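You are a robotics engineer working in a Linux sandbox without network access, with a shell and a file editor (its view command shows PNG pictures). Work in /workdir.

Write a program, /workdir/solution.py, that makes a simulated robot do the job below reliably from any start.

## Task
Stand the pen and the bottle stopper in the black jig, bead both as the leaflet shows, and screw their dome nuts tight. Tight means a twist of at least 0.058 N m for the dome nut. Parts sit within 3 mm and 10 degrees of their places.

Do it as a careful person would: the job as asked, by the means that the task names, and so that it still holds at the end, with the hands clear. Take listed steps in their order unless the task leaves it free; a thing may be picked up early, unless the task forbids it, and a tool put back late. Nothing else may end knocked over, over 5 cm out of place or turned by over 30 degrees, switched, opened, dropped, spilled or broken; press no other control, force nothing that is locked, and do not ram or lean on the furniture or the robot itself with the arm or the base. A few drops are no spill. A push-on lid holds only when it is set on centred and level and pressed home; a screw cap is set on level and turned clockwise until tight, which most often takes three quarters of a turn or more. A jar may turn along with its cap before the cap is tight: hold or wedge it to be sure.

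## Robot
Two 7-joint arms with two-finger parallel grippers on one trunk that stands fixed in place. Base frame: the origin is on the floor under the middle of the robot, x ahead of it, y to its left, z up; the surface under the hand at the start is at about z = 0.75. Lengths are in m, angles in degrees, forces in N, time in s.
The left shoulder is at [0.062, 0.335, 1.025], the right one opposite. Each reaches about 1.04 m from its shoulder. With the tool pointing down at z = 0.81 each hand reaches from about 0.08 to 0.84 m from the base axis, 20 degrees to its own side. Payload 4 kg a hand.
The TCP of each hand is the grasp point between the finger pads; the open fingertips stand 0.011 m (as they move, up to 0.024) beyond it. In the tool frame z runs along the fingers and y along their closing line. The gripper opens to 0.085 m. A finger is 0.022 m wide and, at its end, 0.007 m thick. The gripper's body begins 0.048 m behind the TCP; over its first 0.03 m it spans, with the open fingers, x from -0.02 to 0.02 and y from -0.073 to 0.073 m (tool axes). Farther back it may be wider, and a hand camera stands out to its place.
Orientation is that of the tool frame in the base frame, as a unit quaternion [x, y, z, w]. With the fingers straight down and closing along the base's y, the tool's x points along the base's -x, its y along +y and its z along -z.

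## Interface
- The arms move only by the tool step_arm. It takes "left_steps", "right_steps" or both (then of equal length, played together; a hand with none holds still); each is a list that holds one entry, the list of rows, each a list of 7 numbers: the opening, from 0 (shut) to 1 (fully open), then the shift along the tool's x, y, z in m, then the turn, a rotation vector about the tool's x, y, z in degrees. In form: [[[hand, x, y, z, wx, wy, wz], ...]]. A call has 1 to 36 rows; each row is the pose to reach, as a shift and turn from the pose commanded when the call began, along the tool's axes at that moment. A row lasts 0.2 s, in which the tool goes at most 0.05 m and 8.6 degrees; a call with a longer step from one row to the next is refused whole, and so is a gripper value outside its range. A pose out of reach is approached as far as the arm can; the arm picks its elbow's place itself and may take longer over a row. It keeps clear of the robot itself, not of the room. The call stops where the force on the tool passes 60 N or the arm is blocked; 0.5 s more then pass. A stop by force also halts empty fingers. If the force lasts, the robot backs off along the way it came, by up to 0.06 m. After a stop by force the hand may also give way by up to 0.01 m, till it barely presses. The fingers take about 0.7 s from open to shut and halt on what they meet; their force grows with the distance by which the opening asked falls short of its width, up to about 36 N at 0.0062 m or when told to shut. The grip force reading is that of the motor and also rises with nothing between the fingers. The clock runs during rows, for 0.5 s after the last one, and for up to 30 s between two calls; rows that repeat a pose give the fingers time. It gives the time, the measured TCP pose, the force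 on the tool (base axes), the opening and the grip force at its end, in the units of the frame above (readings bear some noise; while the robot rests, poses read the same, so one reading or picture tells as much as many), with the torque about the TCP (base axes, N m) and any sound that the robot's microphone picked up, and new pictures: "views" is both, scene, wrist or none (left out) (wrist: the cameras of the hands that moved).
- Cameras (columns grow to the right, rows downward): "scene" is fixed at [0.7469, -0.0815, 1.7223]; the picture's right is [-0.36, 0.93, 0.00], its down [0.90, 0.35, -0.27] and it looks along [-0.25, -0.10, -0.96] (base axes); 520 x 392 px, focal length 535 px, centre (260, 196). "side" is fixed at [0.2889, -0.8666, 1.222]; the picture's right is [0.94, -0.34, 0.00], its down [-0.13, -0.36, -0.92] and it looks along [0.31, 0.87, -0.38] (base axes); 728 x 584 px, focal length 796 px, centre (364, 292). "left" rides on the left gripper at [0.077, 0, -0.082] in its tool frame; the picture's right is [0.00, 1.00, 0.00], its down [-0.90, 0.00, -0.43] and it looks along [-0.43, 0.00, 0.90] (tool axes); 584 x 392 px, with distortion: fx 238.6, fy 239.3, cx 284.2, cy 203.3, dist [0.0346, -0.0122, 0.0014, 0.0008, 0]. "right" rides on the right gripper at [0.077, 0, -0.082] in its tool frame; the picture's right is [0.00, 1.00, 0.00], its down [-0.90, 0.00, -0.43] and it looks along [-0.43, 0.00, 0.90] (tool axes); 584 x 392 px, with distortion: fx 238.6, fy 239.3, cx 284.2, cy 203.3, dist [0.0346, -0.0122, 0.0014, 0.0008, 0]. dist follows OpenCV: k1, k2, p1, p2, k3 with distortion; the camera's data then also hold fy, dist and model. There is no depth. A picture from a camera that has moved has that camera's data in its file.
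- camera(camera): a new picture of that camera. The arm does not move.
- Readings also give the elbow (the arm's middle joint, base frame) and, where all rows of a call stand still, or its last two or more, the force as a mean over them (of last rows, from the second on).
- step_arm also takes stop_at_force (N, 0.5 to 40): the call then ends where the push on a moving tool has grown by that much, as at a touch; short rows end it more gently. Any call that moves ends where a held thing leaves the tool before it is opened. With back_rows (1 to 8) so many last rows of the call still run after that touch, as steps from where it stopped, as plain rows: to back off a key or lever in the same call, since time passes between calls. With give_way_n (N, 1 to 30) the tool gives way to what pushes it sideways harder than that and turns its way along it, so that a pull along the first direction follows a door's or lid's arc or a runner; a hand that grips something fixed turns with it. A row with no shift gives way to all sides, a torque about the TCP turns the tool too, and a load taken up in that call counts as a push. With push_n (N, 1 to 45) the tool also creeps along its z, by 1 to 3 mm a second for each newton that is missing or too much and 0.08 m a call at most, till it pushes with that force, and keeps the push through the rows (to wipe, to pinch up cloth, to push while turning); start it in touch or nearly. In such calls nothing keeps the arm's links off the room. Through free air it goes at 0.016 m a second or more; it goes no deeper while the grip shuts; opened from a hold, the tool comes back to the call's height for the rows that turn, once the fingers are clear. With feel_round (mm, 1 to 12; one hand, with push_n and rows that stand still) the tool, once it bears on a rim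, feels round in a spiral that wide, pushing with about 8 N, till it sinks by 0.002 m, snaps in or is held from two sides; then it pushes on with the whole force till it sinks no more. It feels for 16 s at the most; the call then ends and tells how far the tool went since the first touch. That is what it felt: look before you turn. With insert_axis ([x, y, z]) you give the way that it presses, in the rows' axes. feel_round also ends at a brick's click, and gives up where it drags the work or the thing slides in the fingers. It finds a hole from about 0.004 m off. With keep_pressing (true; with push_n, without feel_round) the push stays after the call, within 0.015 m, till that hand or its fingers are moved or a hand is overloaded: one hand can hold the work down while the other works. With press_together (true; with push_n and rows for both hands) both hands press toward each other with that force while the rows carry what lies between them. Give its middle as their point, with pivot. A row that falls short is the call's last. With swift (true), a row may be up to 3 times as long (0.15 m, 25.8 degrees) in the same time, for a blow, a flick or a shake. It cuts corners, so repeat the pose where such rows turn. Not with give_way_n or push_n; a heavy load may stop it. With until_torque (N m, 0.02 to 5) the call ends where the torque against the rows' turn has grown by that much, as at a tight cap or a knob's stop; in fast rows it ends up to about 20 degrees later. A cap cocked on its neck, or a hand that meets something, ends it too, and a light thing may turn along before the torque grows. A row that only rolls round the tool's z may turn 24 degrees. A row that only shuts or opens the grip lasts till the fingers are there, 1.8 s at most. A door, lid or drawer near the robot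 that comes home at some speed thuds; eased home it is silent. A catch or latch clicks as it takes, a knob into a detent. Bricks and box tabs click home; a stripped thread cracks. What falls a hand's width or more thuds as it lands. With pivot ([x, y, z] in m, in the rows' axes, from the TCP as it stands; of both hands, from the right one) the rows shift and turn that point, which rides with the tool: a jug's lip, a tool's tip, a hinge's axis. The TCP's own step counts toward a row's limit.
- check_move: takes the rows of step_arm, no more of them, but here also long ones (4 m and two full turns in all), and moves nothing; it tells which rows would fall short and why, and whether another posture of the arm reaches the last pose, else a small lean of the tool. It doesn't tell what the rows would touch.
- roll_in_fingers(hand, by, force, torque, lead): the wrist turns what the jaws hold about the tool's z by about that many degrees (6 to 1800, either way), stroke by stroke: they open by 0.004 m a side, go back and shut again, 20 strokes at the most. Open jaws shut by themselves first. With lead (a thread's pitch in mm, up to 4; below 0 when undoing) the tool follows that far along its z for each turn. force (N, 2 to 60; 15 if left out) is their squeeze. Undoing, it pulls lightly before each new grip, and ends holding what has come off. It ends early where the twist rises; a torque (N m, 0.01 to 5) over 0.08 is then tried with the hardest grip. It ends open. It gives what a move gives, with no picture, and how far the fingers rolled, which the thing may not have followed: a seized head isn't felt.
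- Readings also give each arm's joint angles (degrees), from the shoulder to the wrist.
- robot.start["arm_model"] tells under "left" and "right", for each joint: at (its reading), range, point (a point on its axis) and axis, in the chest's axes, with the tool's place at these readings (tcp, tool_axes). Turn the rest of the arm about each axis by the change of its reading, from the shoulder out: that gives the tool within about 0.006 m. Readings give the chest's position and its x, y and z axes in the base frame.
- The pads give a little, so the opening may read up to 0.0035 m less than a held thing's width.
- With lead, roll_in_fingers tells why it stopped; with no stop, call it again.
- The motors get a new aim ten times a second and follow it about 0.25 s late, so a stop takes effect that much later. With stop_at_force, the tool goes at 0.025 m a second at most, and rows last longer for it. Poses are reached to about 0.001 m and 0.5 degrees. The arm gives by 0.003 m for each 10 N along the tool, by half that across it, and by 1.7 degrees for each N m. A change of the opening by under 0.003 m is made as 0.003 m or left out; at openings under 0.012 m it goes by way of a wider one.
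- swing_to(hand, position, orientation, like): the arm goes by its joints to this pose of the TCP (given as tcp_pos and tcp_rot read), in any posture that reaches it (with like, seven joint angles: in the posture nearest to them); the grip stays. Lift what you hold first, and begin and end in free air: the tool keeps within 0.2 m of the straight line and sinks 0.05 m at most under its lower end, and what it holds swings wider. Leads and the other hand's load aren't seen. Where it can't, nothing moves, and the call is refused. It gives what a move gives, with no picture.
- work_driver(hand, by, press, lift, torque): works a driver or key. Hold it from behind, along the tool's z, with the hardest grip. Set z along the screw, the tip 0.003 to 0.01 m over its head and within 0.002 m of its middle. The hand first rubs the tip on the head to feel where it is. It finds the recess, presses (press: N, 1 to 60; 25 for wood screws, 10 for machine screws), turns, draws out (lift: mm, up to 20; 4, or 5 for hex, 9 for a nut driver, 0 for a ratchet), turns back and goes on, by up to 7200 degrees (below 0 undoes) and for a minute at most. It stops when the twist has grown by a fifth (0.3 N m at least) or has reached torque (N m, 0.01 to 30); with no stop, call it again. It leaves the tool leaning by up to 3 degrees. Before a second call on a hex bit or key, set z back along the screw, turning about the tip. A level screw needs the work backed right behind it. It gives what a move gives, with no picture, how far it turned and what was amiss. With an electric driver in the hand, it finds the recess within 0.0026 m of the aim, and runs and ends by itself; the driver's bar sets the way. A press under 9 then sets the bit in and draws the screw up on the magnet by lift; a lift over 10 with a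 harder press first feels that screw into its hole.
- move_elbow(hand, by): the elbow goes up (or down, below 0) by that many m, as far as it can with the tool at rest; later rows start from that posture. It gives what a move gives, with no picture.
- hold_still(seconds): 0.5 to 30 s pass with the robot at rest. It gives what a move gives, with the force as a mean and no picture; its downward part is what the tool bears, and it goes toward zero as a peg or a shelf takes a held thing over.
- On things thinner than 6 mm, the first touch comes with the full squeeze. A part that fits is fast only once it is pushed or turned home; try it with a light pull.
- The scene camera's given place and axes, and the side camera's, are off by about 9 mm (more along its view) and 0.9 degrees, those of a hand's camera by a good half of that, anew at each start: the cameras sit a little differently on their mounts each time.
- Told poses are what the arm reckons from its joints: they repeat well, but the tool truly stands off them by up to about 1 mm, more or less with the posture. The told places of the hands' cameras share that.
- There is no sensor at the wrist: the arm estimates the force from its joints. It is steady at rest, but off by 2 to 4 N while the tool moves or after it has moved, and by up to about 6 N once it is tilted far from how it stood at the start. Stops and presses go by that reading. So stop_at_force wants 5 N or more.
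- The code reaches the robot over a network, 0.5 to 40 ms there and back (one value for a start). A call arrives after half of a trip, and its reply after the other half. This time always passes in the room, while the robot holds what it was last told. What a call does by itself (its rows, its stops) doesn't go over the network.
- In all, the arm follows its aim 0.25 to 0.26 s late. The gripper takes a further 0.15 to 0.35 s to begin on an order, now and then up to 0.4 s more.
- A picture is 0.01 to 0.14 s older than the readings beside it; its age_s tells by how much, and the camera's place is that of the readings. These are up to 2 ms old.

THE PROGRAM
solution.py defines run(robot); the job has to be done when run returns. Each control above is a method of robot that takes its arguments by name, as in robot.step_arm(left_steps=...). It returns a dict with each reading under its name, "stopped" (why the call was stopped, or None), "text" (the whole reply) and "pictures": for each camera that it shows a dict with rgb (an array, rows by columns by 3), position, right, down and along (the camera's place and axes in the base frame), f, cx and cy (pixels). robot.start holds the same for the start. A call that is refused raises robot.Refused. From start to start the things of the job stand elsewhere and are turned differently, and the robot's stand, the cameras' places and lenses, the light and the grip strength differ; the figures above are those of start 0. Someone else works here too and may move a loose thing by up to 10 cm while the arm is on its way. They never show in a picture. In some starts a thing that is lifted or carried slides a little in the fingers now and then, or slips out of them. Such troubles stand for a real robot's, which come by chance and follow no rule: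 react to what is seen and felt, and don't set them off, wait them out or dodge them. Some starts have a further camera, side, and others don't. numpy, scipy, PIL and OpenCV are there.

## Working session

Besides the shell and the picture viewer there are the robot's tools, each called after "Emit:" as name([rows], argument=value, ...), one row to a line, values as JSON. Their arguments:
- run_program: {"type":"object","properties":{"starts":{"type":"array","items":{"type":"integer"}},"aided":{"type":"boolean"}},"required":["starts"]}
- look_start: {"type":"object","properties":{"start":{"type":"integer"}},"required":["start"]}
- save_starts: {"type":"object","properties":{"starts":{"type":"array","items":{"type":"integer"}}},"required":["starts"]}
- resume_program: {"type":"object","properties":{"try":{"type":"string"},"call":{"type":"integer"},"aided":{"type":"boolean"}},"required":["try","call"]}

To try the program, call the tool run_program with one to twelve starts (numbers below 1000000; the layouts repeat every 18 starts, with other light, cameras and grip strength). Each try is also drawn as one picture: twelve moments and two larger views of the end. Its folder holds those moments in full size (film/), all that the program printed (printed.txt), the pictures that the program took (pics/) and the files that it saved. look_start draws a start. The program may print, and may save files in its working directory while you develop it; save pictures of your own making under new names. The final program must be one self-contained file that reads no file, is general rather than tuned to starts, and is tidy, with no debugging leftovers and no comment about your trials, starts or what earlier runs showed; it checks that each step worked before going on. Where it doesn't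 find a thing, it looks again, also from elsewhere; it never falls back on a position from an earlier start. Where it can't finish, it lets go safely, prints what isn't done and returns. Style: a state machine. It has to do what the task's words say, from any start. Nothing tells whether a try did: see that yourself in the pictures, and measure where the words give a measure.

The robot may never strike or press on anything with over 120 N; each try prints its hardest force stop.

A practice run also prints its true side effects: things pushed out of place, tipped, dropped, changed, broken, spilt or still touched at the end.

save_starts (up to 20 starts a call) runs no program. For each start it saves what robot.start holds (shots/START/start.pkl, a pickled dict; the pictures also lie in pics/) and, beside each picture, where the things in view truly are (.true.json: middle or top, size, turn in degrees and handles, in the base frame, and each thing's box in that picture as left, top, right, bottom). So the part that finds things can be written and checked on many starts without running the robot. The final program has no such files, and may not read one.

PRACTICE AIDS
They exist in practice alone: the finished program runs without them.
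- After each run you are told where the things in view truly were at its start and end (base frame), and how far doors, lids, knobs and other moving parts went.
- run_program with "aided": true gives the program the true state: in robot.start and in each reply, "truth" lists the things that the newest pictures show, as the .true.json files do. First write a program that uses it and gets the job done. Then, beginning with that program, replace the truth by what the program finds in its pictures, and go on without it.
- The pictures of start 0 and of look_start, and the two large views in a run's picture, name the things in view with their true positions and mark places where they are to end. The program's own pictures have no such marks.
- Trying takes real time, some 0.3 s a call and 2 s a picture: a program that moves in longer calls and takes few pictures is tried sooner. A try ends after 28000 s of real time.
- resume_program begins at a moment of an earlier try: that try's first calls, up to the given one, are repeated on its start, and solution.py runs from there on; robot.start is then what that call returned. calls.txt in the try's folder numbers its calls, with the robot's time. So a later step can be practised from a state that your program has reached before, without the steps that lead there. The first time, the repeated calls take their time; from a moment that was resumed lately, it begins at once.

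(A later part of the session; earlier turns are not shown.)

View /workdir/v/scenes0.png

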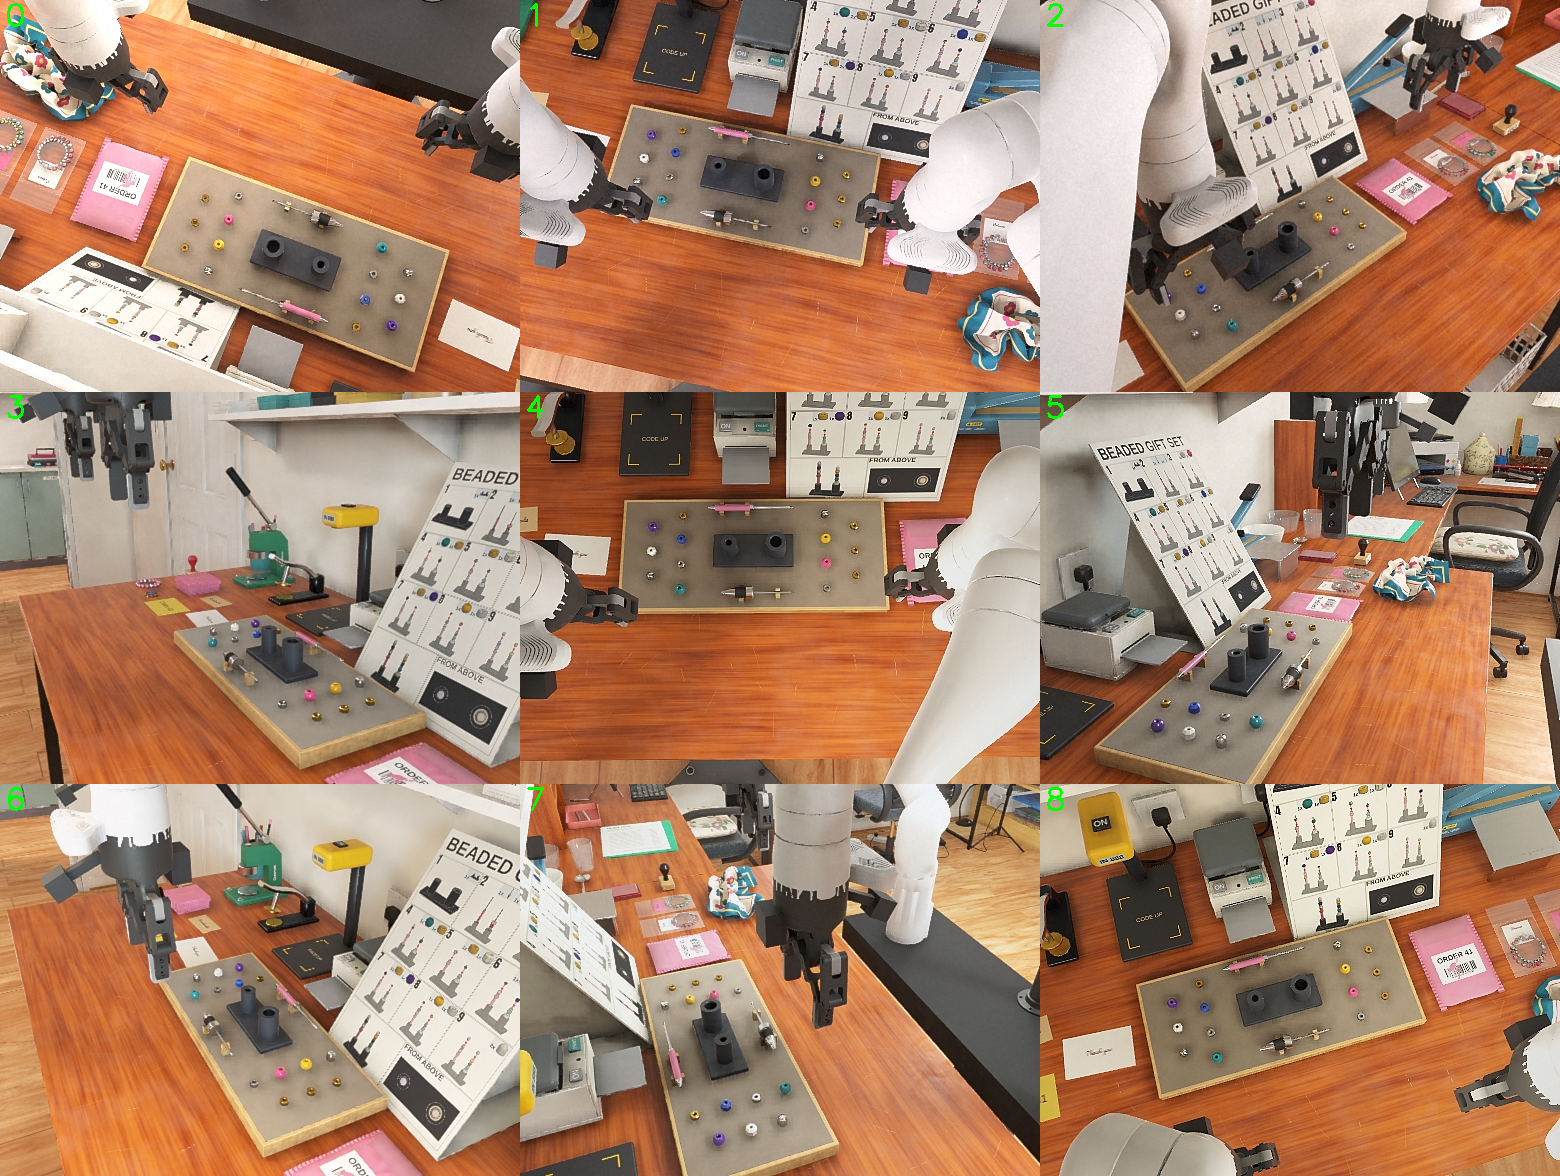

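View /workdir/v/scenes1.png

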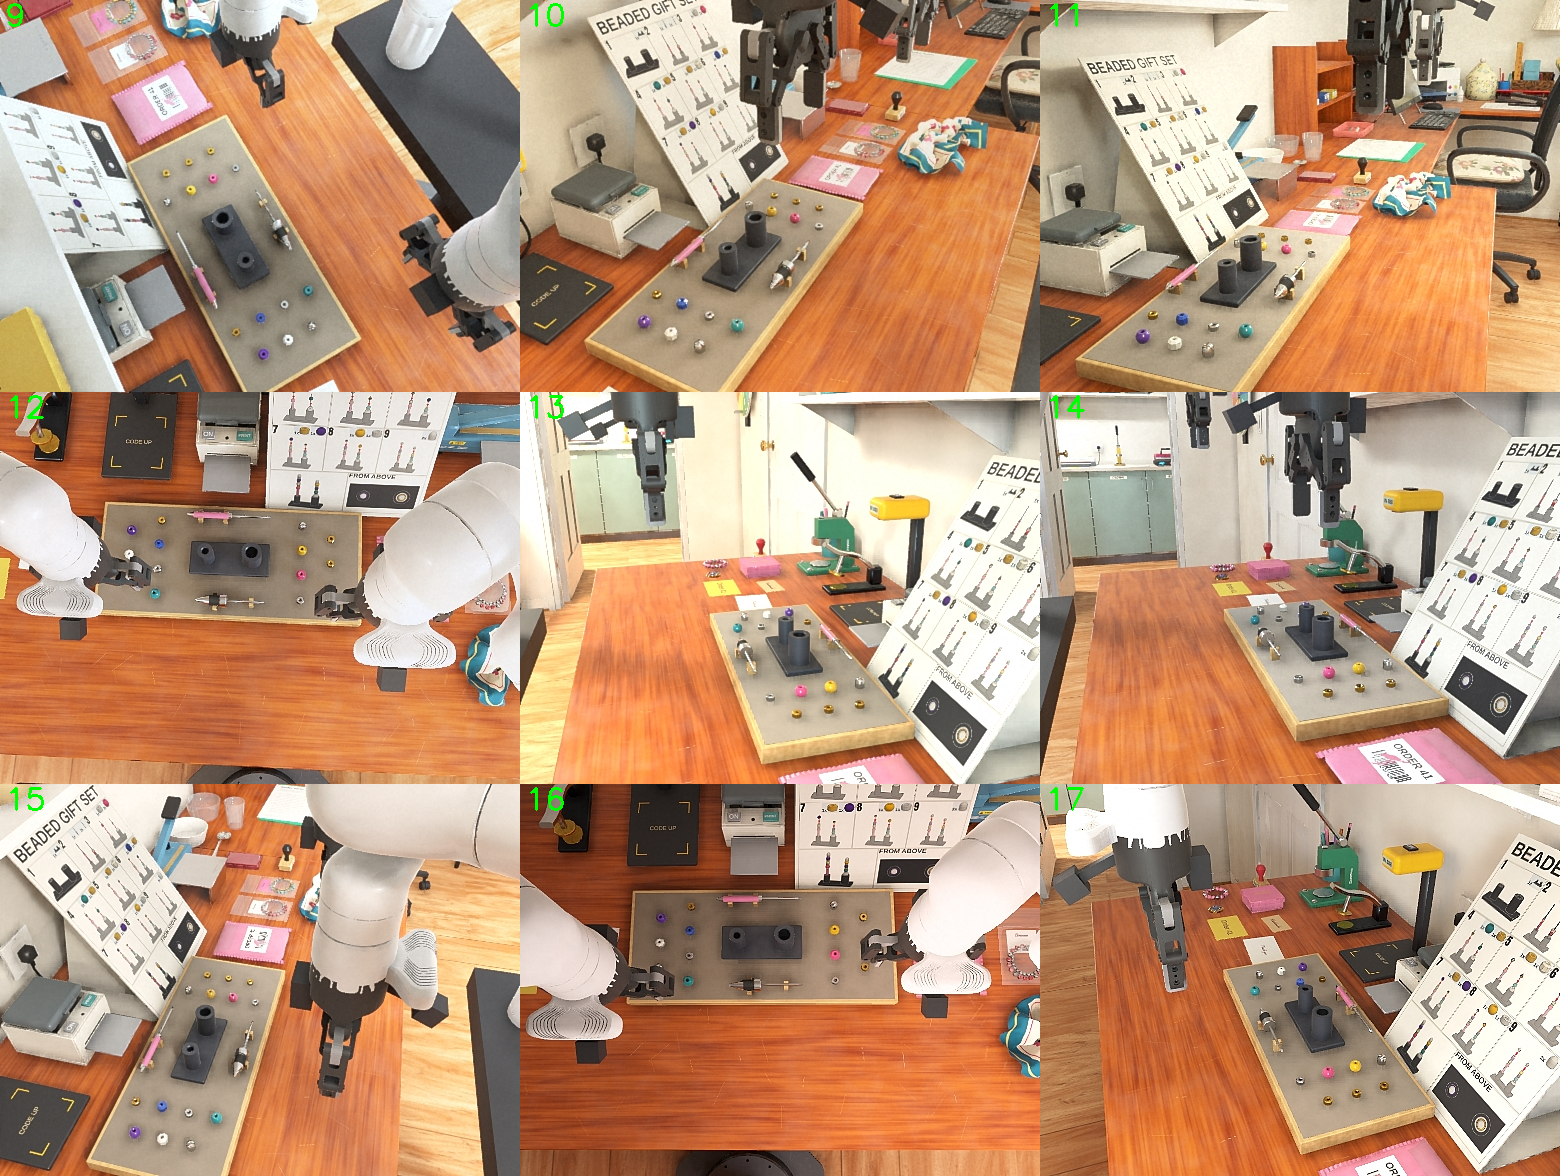

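Emit:
look_start(start=5)

```text
clock: 0.0
left_tcp_pos: [0.4318, 0.1592, 1.1062]
left_tcp_rot: [-0.001, 1.0, 0.001, 0.0]
left_ft_force: [0.0, 0.0, 0.0]
left_torque: [0.0, 0.0, 0.0]
left_gripper_width: 0.0851
left_grip_force: 0.1
left_joint angles: [3.4, 15.3, -28.9, 79.6, 7.4, 87.0, 148.1]
left_elbow: [0.1681, 0.3298, 1.4321]
right_tcp_pos: [0.4919, -0.2311, 1.0538]
right_tcp_rot: [0.001, 1.0, 0.0, 0.0]
right_ft_force: [0.0, 0.0, 0.0]
right_torque: [0.0, 0.0, 0.0]
right_gripper_width: 0.0851
right_grip_force: 0.0
right_joint angles: [-24.0, 29.8, -61.0, 81.0, 25.9, 84.1, 143.7]
right_elbow: [0.2429, -0.421, 1.3929]
chest position: [0.0001, -0.0, 1.0247]
chest axes: [[1.0, -0.0004, 0.0], [0.0004, 1.0, 0.0], [0.0, 0.0, 1.0]]
pictures: runs/002_start5/pics/000_scene.png, runs/002_start5/pics/000_right.png, runs/002_start5/pics/000_left.png, runs/002_start5/pics/000_side.png
```

```bash
cd /workdir; python3 - <<'E'
import pickle,json,numpy as np,cv2
ims=[]
for s in range(18):
    d=pickle.load(open(f'shots/{s}/start.pkl','rb'))
    im=d['pictures']['side']['rgb'][:,:,::-1].copy()
    im=cv2.resize(im,(364,292),interpolation=cv2.INTER_AREA)
    cv2.putText(im,str(s),(5,25),0,1,(0,255,0),2)
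    ims.append(im)
ims+= [ims[0]*0]*2
cv2.imwrite(f'v/sides.png',np.vstack([np.hstack(ims[i*5:i*5+5]) for i in range(4)]))
E
```

```text
(no output)
```

View /workdir/v/sides.png

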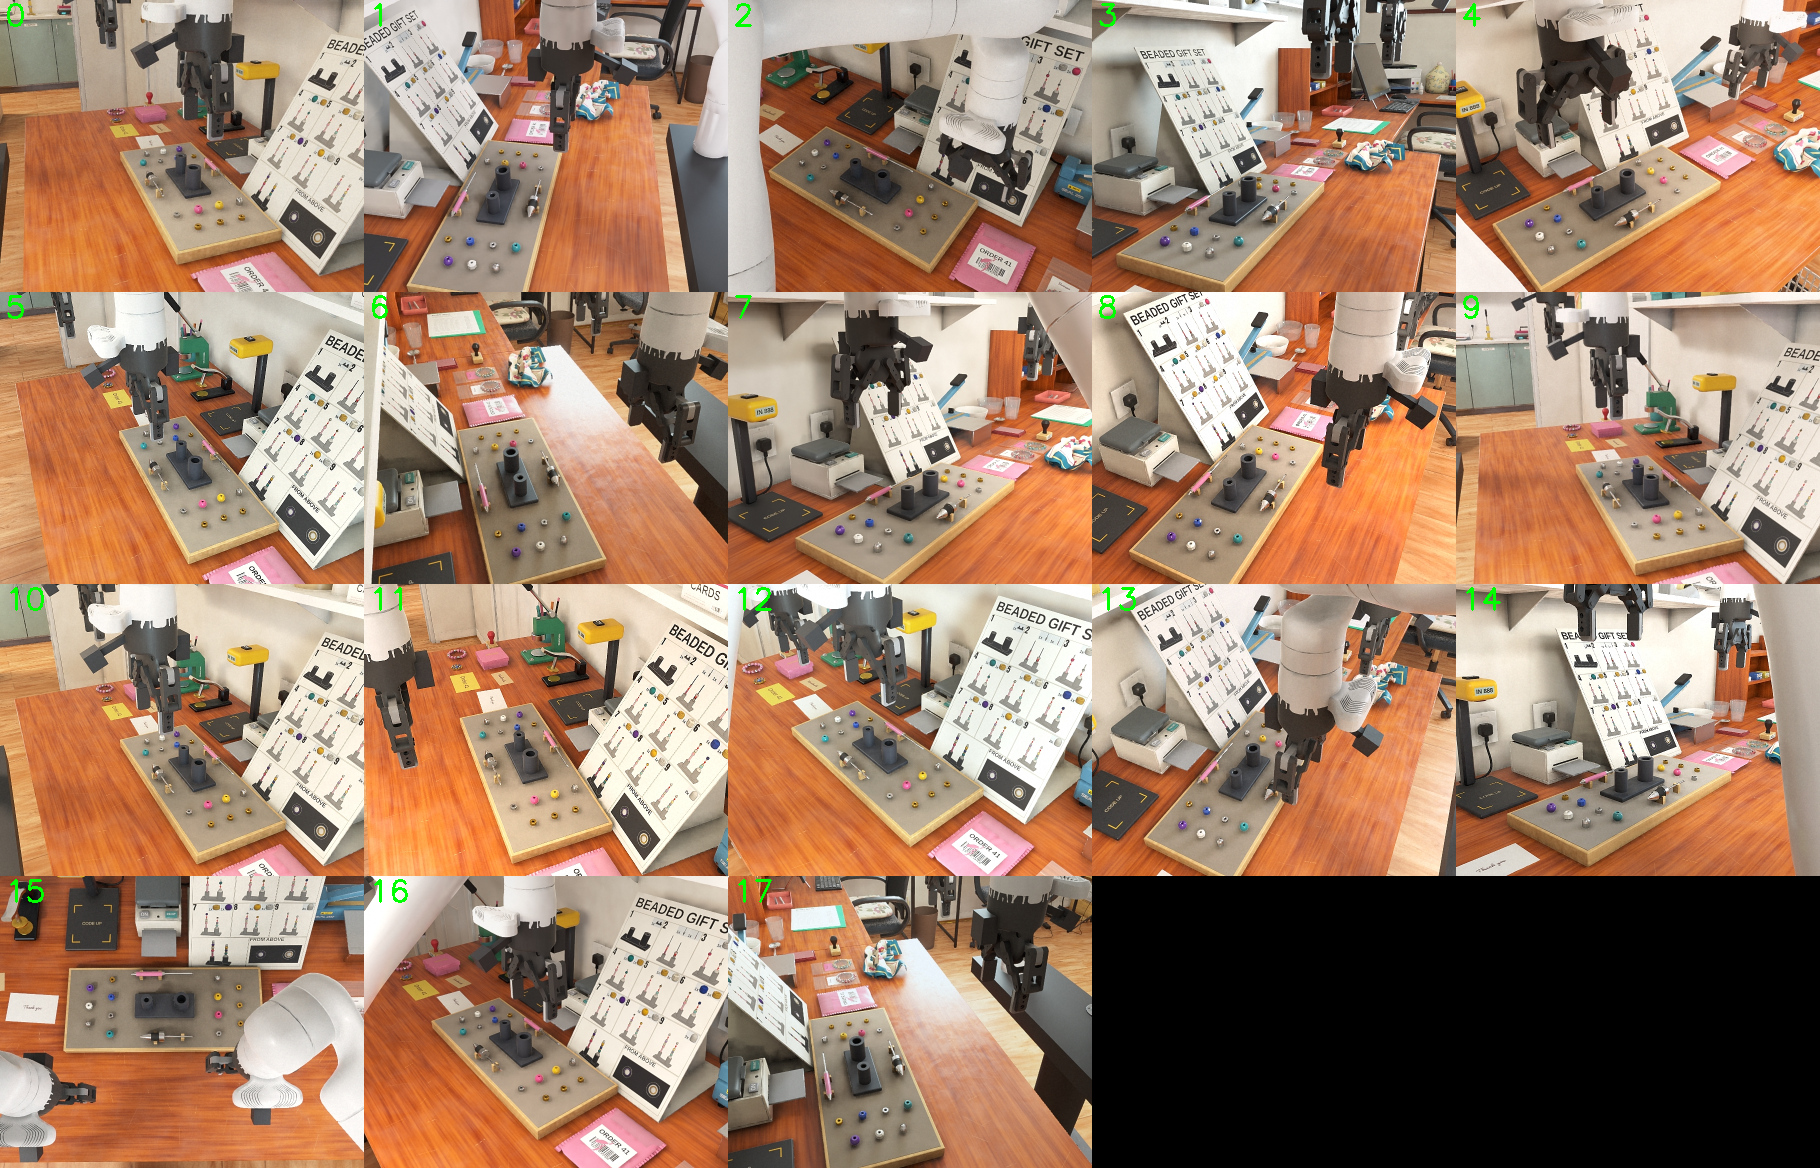

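```bash
cd /workdir; mkdir -p dev; cat > dev/lib0.py <<'E'
import numpy as np, cv2, pickle, time
from scipy.spatial.transform import Rotation as Rot

DOWN = np.diag([-1.0, 1.0, -1.0])
def rz(a): return Rot.from_euler('z', a, degrees=True).as_matrix()
def ry(a): return Rot.from_euler('y', a, degrees=True).as_matrix()
def rx(a): return Rot.from_euler('x', a, degrees=True).as_matrix()

class Bot:
    def __init__(s, robot):
        s.r = robot; s.last = robot.start; s.log = []
        s.grip = {h: min(1.0, robot.start[h + '_gripper_width'] / 0.085) for h in ('left', 'right')}
    def pose(s, h):
        return np.array(s.last[h + '_tcp_pos'], float), Rot.from_quat(s.last[h + '_tcp_rot']).as_matrix()
    def show(s, h, tag=''):
        r = s.last
        print(tag, 't', r['clock'], h, r[h + '_tcp_pos'], r[h + '_tcp_rot'], 'F', r[h + '_ft_force'], 'T', r[h+'_torque'], 'w', r[h + '_gripper_width'], r[h + '_grip_force'], 'q', r[h + '_joint angles'], r['stopped'])
    def rows(s, h, rows, **kw):
        s.last = s.r.step_arm(**{h + '_steps': [[list(map(float, x)) for x in rows]]}, **kw)
        s.grip[h] = rows[-1][0]
        return s.last
    def move(s, h, p, R=None, g=None, v=0.04, w=8.0, hold=0, **kw):
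        for _ in range(4):
            p0, R0 = s.pose(h)
            if R is None: R = R0
            d = R0.T @ (np.array(p) - p0); rv = Rot.from_matrix(R0.T @ R).as_rotvec(degrees=True)
            n = int(max(1, np.ceil(np.linalg.norm(d) / v), np.ceil(np.linalg.norm(rv) / w)))
            gg = s.grip[h] if g is None else g
            rows = [[gg, *(d * k / n), *(rv * k / n)] for k in range(1, min(n, 36) + 1)]
            rows += [rows[-1]] * min(hold, 36 - len(rows))
            s.rows(h, rows, **kw)
            if n <= 36 or s.last['stopped']: break
        return s.last
    def pic(s, cam, name=None):
        r = s.r.camera(camera=cam)
        p = r['pictures'][cam]
        s.log.append((name, cam, p, {k: v for k, v in s.last.items() if k not in ('pictures',)}, r.get('truth')))
        return p
    def save(s):
        pickle.dump(s.log, open('log.pkl', 'wb'))
E
cat > dev/e1.py <<'E'
def run(robot):
    b = Bot(robot)
    CAM = np.array([0.077, 0, -0.082])
    def campose(h, c, R):
        b.move(h, np.array(c) - R @ CAM, R); b.show(h)
    b.move('left', [0.40, 0.3, 1.10], DOWN)
    R = ry(-35) @ DOWN
    campose('right', [0.50, -0.25, 1.08], R); b.pic('right', 'leaf')
    print(b.last['text'])
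    for c in ([0.615,-0.25,1.10],[0.585,-0.25,1.02],[0.56,-0.22,0.95]):
        campose('right', c, R); b.pic('right', 'leaf')
    r = robot.camera(camera='scene'); print(r.keys(), r['text'])
    b.save()
E
cat dev/lib0.py dev/e1.py > solution.py
```

```text
(no output)
```

Emit:
run_program(starts=[0], aided=true)

```text
start 0: the program ran to its end; ended at 7 s after 10 calls; force stops 0; side effects: none; picture: runs/003_start0/film.png
truly, at the start (base frame, m): pen blank middle [0.676, -0.065, 0.794], turned 0.0 degrees; round pink bead middle [0.57, -0.205, 0.783], turned -90.0 degrees; gold spacer middle [0.666, 0.065, 0.78], turned -90.0 degrees; faceted white bead middle [0.595, 0.12, 0.783], turned -90.0 degrees; gold spacer middle [0.547, -0.26, 0.78], turned -90.0 degrees; round purple bead middle [0.643, 0.12, 0.783], turned -90.0 degrees; silver spacer middle [0.522, -0.205, 0.78], turned -90.0 degrees; bottle stopper middle [0.512, -0.078, 0.794], turned -177.0 degrees; silver spacer middle [0.57, 0.065, 0.78], turned -90.0 degrees; round teal bead middle [0.522, 0.065, 0.783], turned -90.0 degrees; gold spacer middle [0.595, -0.26, 0.78], turned -90.0 degrees; faceted blue bead middle [0.618, 0.065, 0.783], turned -90.0 degrees; gold spacer middle [0.643, -0.26, 0.78], turned -90.0 degrees; round yellow bead middle [0.618, -0.205, 0.783], turned -90.0 degrees; dome nut middle [0.547, 0.12, 0.784], turned -90.0 degrees; dome nut middle [0.666, -0.205, 0.784], turned -90.0 degrees
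truly, at the end (base frame, m): pen blank middle [0.676, -0.065, 0.794], turned 0.0 degrees; round pink bead middle [0.57, -0.205, 0.783], turned -90.0 degrees; gold spacer middle [0.666, 0.065, 0.78], turned -90.0 degrees; faceted white bead middle [0.595, 0.12, 0.783], turned -90.0 degrees; gold spacer middle [0.547, -0.26, 0.78], turned -90.0 degrees; round purple bead middle [0.643, 0.12, 0.783], turned -90.0 degrees; silver spacer middle [0.522, -0.205, 0.78], turned -90.0 degrees; bottle stopper middle [0.512, -0.078, 0.794], turned -177.0 degrees; silver spacer middle [0.57, 0.065, 0.78], turned -90.0 degrees; round teal bead middle [0.522, 0.065, 0.783], turned -90.0 degrees; gold spacer middle [0.595, -0.26, 0.78], turned -90.0 degrees; faceted blue bead middle [0.618, 0.065, 0.783], turned -90.0 degrees; gold spacer middle [0.643, -0.26, 0.78], turned -90.0 degrees; round yellow bead middle [0.618, -0.205, 0.783], turned -90.0 degrees; dome nut middle [0.547, 0.12, 0.784], turned -90.0 degrees; dome nut middle [0.666, -0.205, 0.784], turned -90.0 degrees
 t 3.6 right [0.6099, -0.2502, 1.0574] [-0.001, 0.954, 0.002, 0.3] F [0.4, 2.3, 2.5] T [-0.45, 0.23, -0.25] w 0.0851 0.1 q [58.3, 18.6, 61.6, 102.1, -25.7, 35.4, -166.5] None
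clock: 3.6
left_tcp_pos: [0.4, 0.3002, 1.1]
left_tcp_rot: [0.0, 1.0, -0.001, -0.001]
left_ft_force: [0.0, -0.4, -0.2]
left_torque: [-0.03, -0.03, -0.21]
left_gripper_width: 0.0851
left_grip_force: 0.1
left_joint angles: [-4.8, 4.4, -10.3, 92.1, 0.7, 83.7, 174.4]
left_elbow: [0.0899, 0.3381, 1.4439]
right_tcp_pos: [0.6099, -0.2502, 1.0574]
right_tcp_rot: [-0.001, 0.954, 0.002, 0.3]
right_ft_force: [0.4, 2.3, 2.5]
right_torque: [-0.45, 0.23, -0.25]
right_gripper_width: 0.0851
right_grip_force: 0.1
right_joint angles: [58.3, 18.6, 61.6, 102.1, -25.7, 35.4, -166.5]
right_elbow: [0.141, -0.2161, 1.422]
right joints allow a turn about the tool's z of: [40.0, -360.0]
chest position: [-0.0001, 0.0001, 1.0246]
chest axes: [[1.0, 0.0, 0.0], [0.0, 1.0, 0.0], [0.0, 0.0, 1.0]]
 t 4.7 right [0.726, -0.2512, 1.0773] [0.0, 0.954, -0.002, 0.3] F [0.9, 1.6, 2.2] T [-0.39, 0.22, -0.25] w 0.0851 0.1 q [39.8, 32.8, 53.6, 77.5, -35.4, 48.5, -163.3] None
 t 6.0 right [0.6941, -0.2495, 0.9967] [0.001, 0.953, 0.001, 0.302] F [-0.5, 2.3, 1.8] T [-0.29, 0.12, -0.14] w 0.0851 0.1 q [40.9, 32.0, 48.5, 93.6, -40.6, 32.8, -156.2] None
 t 7.0 right [0.6706, -0.2201, 0.9264] [0.001, 0.953, 0.0, 0.301] F [0.9, 1.9, 0.8] T [-0.09, 0.14, -0.16] w 0.0851 0.0 q [41.5, 34.5, 41.2, 102.6, -47.4, 20.0, -151.9] None
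dict_keys(['stopped', 'text', 'taken', 'truth', 'pictures']) taken
```

```bash
cd /workdir; ls runs/003_start0 runs/003_start0/*/; cat runs/003_start0/calls.txt | cut -c1-200; python3 - <<'E'
import pickle,cv2,numpy as np
L=pickle.load(open('runs/003_start0/log.pkl','rb'))
ims=[cv2.resize(l[2]['rgb'][::-1,::-1,::-1],None,fx=1.6,fy=1.6,interpolation=cv2.INTER_CUBIC) for l in L]
cv2.imwrite('v/a.png',np.vstack([np.hstack(ims[:2]),np.hstack(ims[2:])]))
E
```

```text
runs/003_start0:
calls.txt
film
film.png
log.pkl
pics
printed.txt
solution.py

runs/003_start0/film/:
00_0s.png
01_0s.png
02_6s.png
03_6s.png
04_6s.png
05_6s.png
06_7s.png
07_7s.png
08_7s.png
09_7s.png
10_7s.png
11_7s.png

runs/003_start0/pics/:
000_left.json
000_left.png
000_right.json
000_right.png
000_scene.json
000_scene.png
000_side.json
000_side.png
003_right.json
003_right.png
005_right.json
005_right.png
008_right.json
008_right.png
010_right.json
010_right.png
011_scene.json
011_scene.png
1 1.9 s step_arm
2 3.6 s step_arm
3 3.6 s camera
4 4.7 s step_arm
5 4.7 s camera
6 6.0 s step_arm
7 6.0 s camera
8 7.0 s step_arm
9 7.1 s camera
10 7.1 s camera
```

View /workdir/v/a.png

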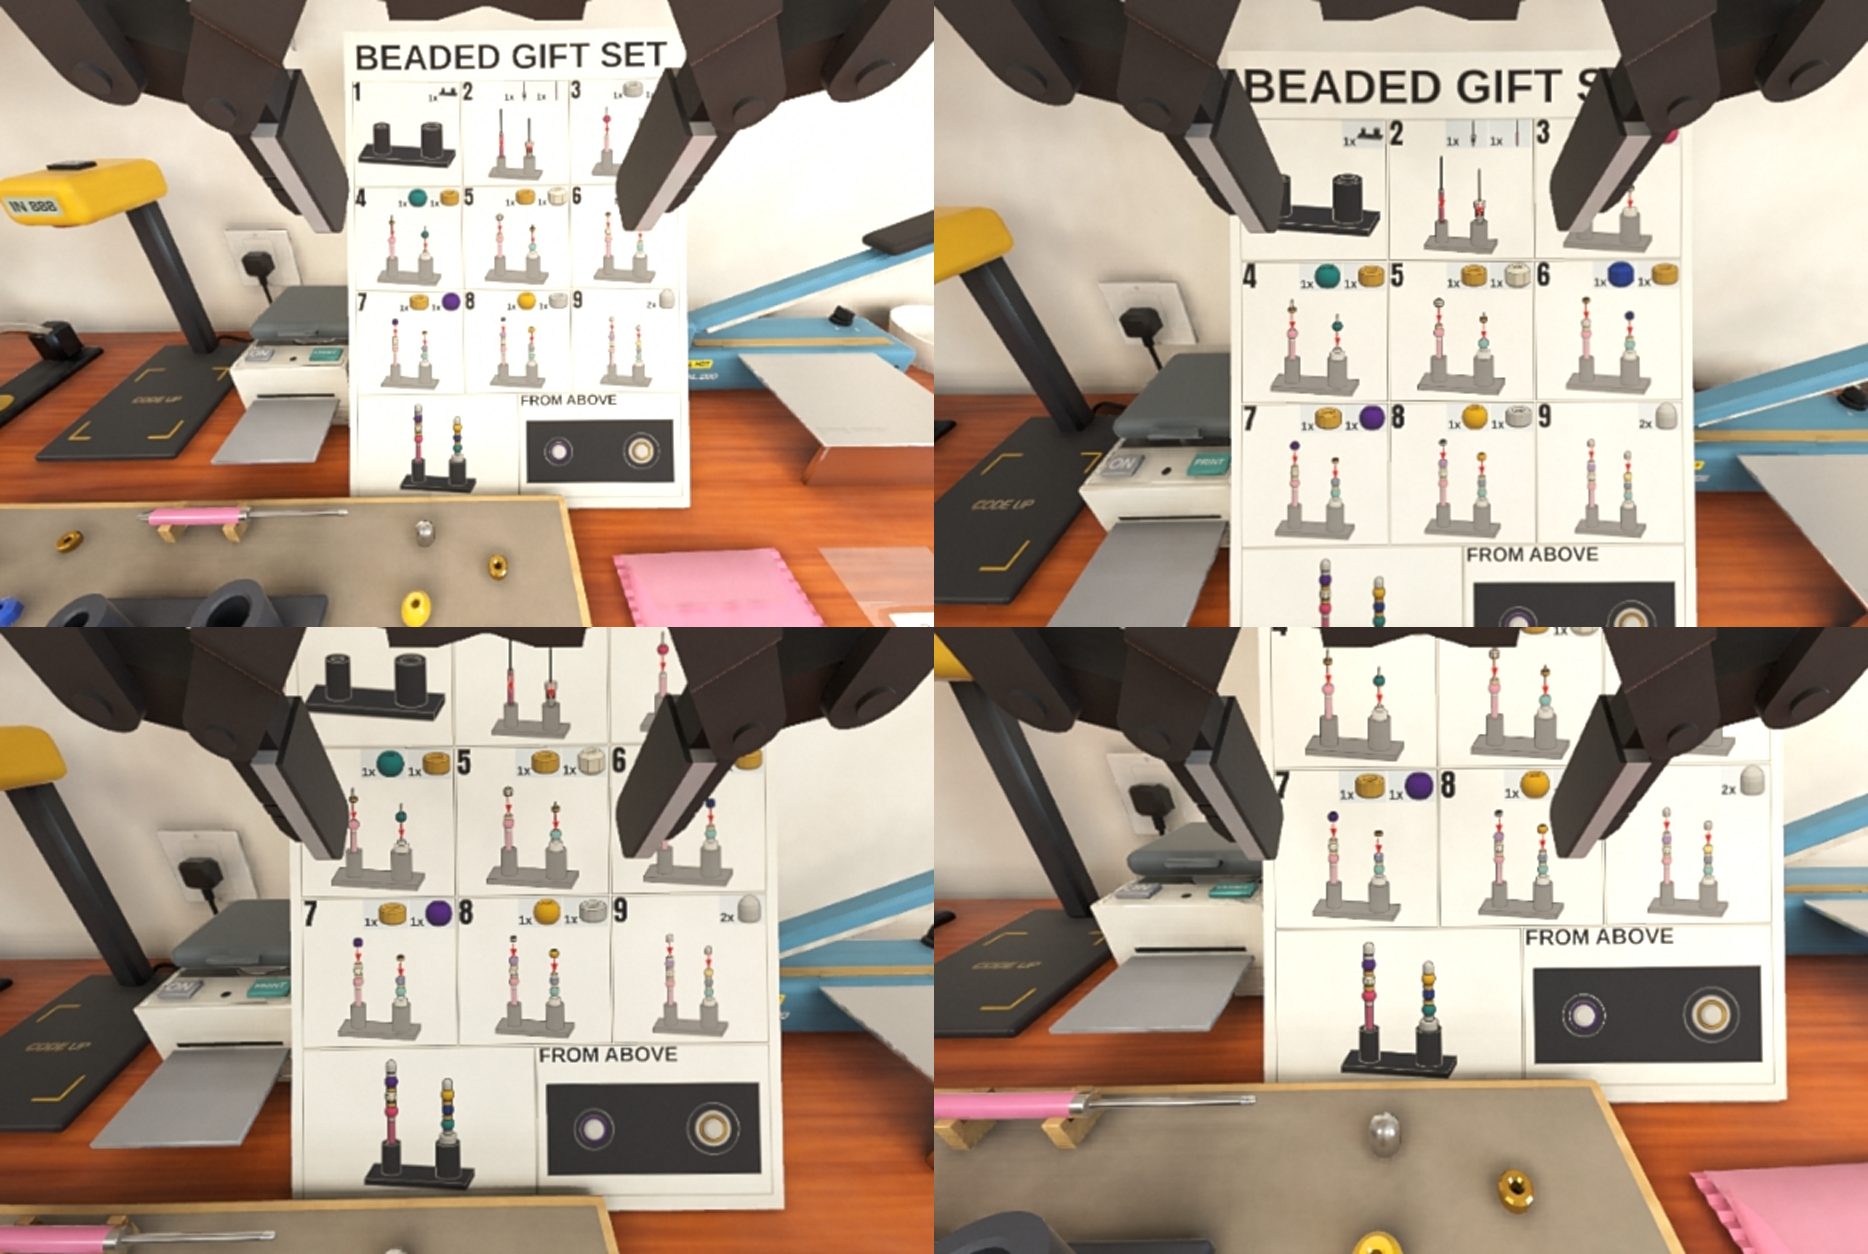

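View /workdir/runs/003_start0/film.png

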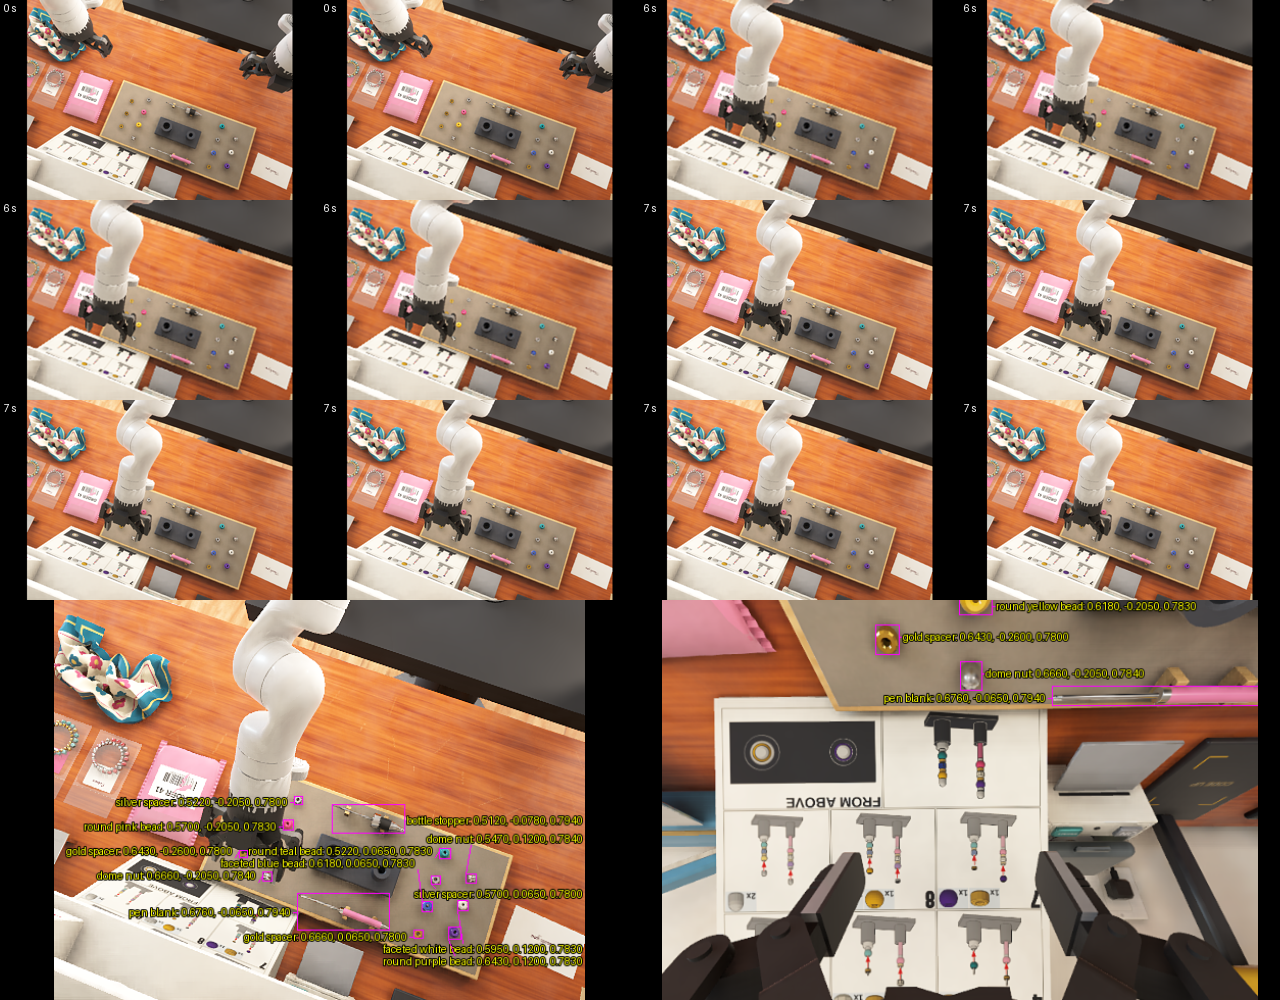

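```bash
cd /workdir; cat > dev/e1.py <<'E'
def run(robot):
    b = Bot(robot)
    CAM = np.array([0.077, 0, -0.082])
    def campose(h, c, R):
        b.move(h, np.array(c) - R @ CAM, R, hold=2); b.show(h)
    b.move('left', [0.40, 0.3, 1.10], DOWN)
    R = ry(-35) @ DOWN
    campose('right', [0.55, -0.25, 1.10], R)
    campose('right', [0.65, -0.30, 1.13], R); b.pic('right', 'leaf')
    campose('right', [0.55, -0.25, 1.10], R)
    campose('right', [0.585, -0.215, 0.89], R); b.pic('right', 'leaf')
    campose('right', [0.50, -0.2, 1.0], R)
    R = ry(-25) @ DOWN
    for p in ([0.53,-0.08,0.89],[0.53,-0.08,0.84]):
        b.move('right', p, R, hold=2); b.pic('right', 'stopper')
    b.move('right', [0.53,-0.08,0.9], R)
    b.move('right', [0.60,-0.07,0.89], R, hold=2); b.pic('right', 'jig')
    b.move('right', [0.60,-0.07,0.87], DOWN, hold=2); b.pic('right', 'jig')
    b.move('right', [0.66,-0.06,0.88], DOWN, hold=2); 
    b.move('right', [0.675,-0.06,0.83], DOWN, hold=2); b.pic('right', 'pen')
    b.move('right', [0.66,-0.06,0.9], DOWN); 
    b.move('right', [0.60,-0.23,0.9], DOWN); 
    b.move('right', [0.60,-0.23,0.825], DOWN, hold=2); b.pic('right', 'beads')
    b.move('right', [0.60,-0.23,0.95], DOWN); 
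    b.move('right', [0.45,-0.35,1.0], DOWN); 
    b.move('left', [0.58,0.09,0.95], DOWN); b.pic('left', 'beads')
    b.move('left', [0.58,0.09,0.825], DOWN, hold=2); b.pic('left', 'beads')
    b.save()
E
cat dev/lib0.py dev/e1.py > solution.py
```

```text
(no output)
```

Emit:
run_program(starts=[0], aided=true)

```text
start 0: the program ran to its end; ended at 34 s after 30 calls; force stops 0; side effects: none; picture: runs/004_start0/film.png
truly, at the start (base frame, m): pen blank middle [0.676, -0.065, 0.794], turned 0.0 degrees; round pink bead middle [0.57, -0.205, 0.783], turned -90.0 degrees; gold spacer middle [0.666, 0.065, 0.78], turned -90.0 degrees; faceted white bead middle [0.595, 0.12, 0.783], turned -90.0 degrees; gold spacer middle [0.547, -0.26, 0.78], turned -90.0 degrees; round purple bead middle [0.643, 0.12, 0.783], turned -90.0 degrees; silver spacer middle [0.522, -0.205, 0.78], turned -90.0 degrees; bottle stopper middle [0.512, -0.078, 0.794], turned -177.0 degrees; silver spacer middle [0.57, 0.065, 0.78], turned -90.0 degrees; round teal bead middle [0.522, 0.065, 0.783], turned -90.0 degrees; gold spacer middle [0.595, -0.26, 0.78], turned -90.0 degrees; faceted blue bead middle [0.618, 0.065, 0.783], turned -90.0 degrees; gold spacer middle [0.643, -0.26, 0.78], turned -90.0 degrees; round yellow bead middle [0.618, -0.205, 0.783], turned -90.0 degrees; dome nut middle [0.547, 0.12, 0.784], turned -90.0 degrees; dome nut middle [0.666, -0.205, 0.784], turned -90.0 degrees
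truly, at the end (base frame, m): pen blank middle [0.676, -0.065, 0.794], turned 0.0 degrees; round pink bead middle [0.57, -0.205, 0.783], turned -90.0 degrees; gold spacer middle [0.666, 0.065, 0.78], turned -90.0 degrees; faceted white bead middle [0.595, 0.12, 0.783], turned -90.0 degrees; gold spacer middle [0.547, -0.26, 0.78], turned -90.0 degrees; round purple bead middle [0.643, 0.12, 0.783], turned -90.0 degrees; silver spacer middle [0.522, -0.205, 0.78], turned -90.0 degrees; bottle stopper middle [0.512, -0.078, 0.794], turned -177.0 degrees; silver spacer middle [0.57, 0.065, 0.78], turned -90.0 degrees; round teal bead middle [0.522, 0.065, 0.783], turned -90.0 degrees; gold spacer middle [0.595, -0.26, 0.78], turned -90.0 degrees; faceted blue bead middle [0.618, 0.065, 0.783], turned -90.0 degrees; gold spacer middle [0.643, -0.26, 0.78], turned -90.0 degrees; round yellow bead middle [0.618, -0.205, 0.783], turned -90.0 degrees; dome nut middle [0.547, 0.12, 0.784], turned -90.0 degrees; dome nut middle [0.666, -0.205, 0.784], turned -90.0 degrees
 t 4.0 right [0.6601, -0.2504, 1.0774] [0.001, 0.954, 0.0, 0.301] F [0.3, 2.3, 2.1] T [-0.45, 0.07, -0.23] w 0.0851 0.0 q [47.5, 23.2, 54.0, 90.7, -27.0, 41.6, -166.8] None
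 t 5.5 right [0.7601, -0.3002, 1.1072] [0.0, 0.954, 0.001, 0.3] F [0.3, 1.9, 0.9] T [-0.05, 0.05, -0.16] w 0.0851 0.0 q [27.7, 34.6, 48.1, 66.3, -35.6, 55.6, -161.5] None
 t 7.1 right [0.6597, -0.2504, 1.077] [0.001, 0.954, 0.0, 0.301] F [1.3, 2.1, 1.0] T [-0.28, 0.09, -0.21] w 0.0851 0.1 q [47.6, 23.2, 54.0, 90.8, -27.0, 41.5, -166.8] None
 t 9.2 right [0.6958, -0.2147, 0.8665] [0.0, 0.954, 0.001, 0.3] F [0.7, 1.6, 2.0] T [-0.2, 0.06, -0.04] w 0.0851 0.0 q [31.9, 40.6, 27.8, 100.2, -49.1, 11.9, -149.9] None
 t 10.9 right [0.6098, -0.2001, 0.976] [-0.001, 0.953, -0.003, 0.302] F [1.6, 2.1, 2.9] T [-0.14, 0.23, -0.51] w 0.0851 0.1 q [60.5, 27.9, 58.5, 108.7, -40.7, 24.7, -159.9] None
```

```bash
cd /workdir; cat > dev/mont.py <<'E'
import pickle,cv2,numpy as np,sys
def mont(ims,cols,name):
    h=max(i.shape[0] for i in ims); w=max(i.shape[1] for i in ims)
    ims=[cv2.copyMakeBorder(i,0,h-i.shape[0],0,w-i.shape[1],cv2.BORDER_CONSTANT) for i in ims]
    while len(ims)%cols: ims.append(ims[0]*0)
    cv2.imwrite(name,np.vstack([np.hstack(ims[i:i+cols]) for i in range(0,len(ims),cols)]))
def up(im,s): return cv2.resize(np.ascontiguousarray(im),None,fx=s,fy=s,interpolation=cv2.INTER_CUBIC)
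E
python3 - <<'E'
import sys; sys.path.insert(0,'dev')
from mont import *
L=pickle.load(open('runs/004_start0/log.pkl','rb'))
mont([up(l[2]['rgb'][::-1,::-1,::-1][60:392,140:440],2.6) for l in L[:2]],2,'v/a.png')
mont([up(l[2]['rgb'][:,:,::-1],1.4) for l in L[2:8]],2,'v/b.png')
mont([up(l[2]['rgb'][:,:,::-1],1.4) for l in L[8:]],2,'v/c.png')
E
```

```text
(no output)
```

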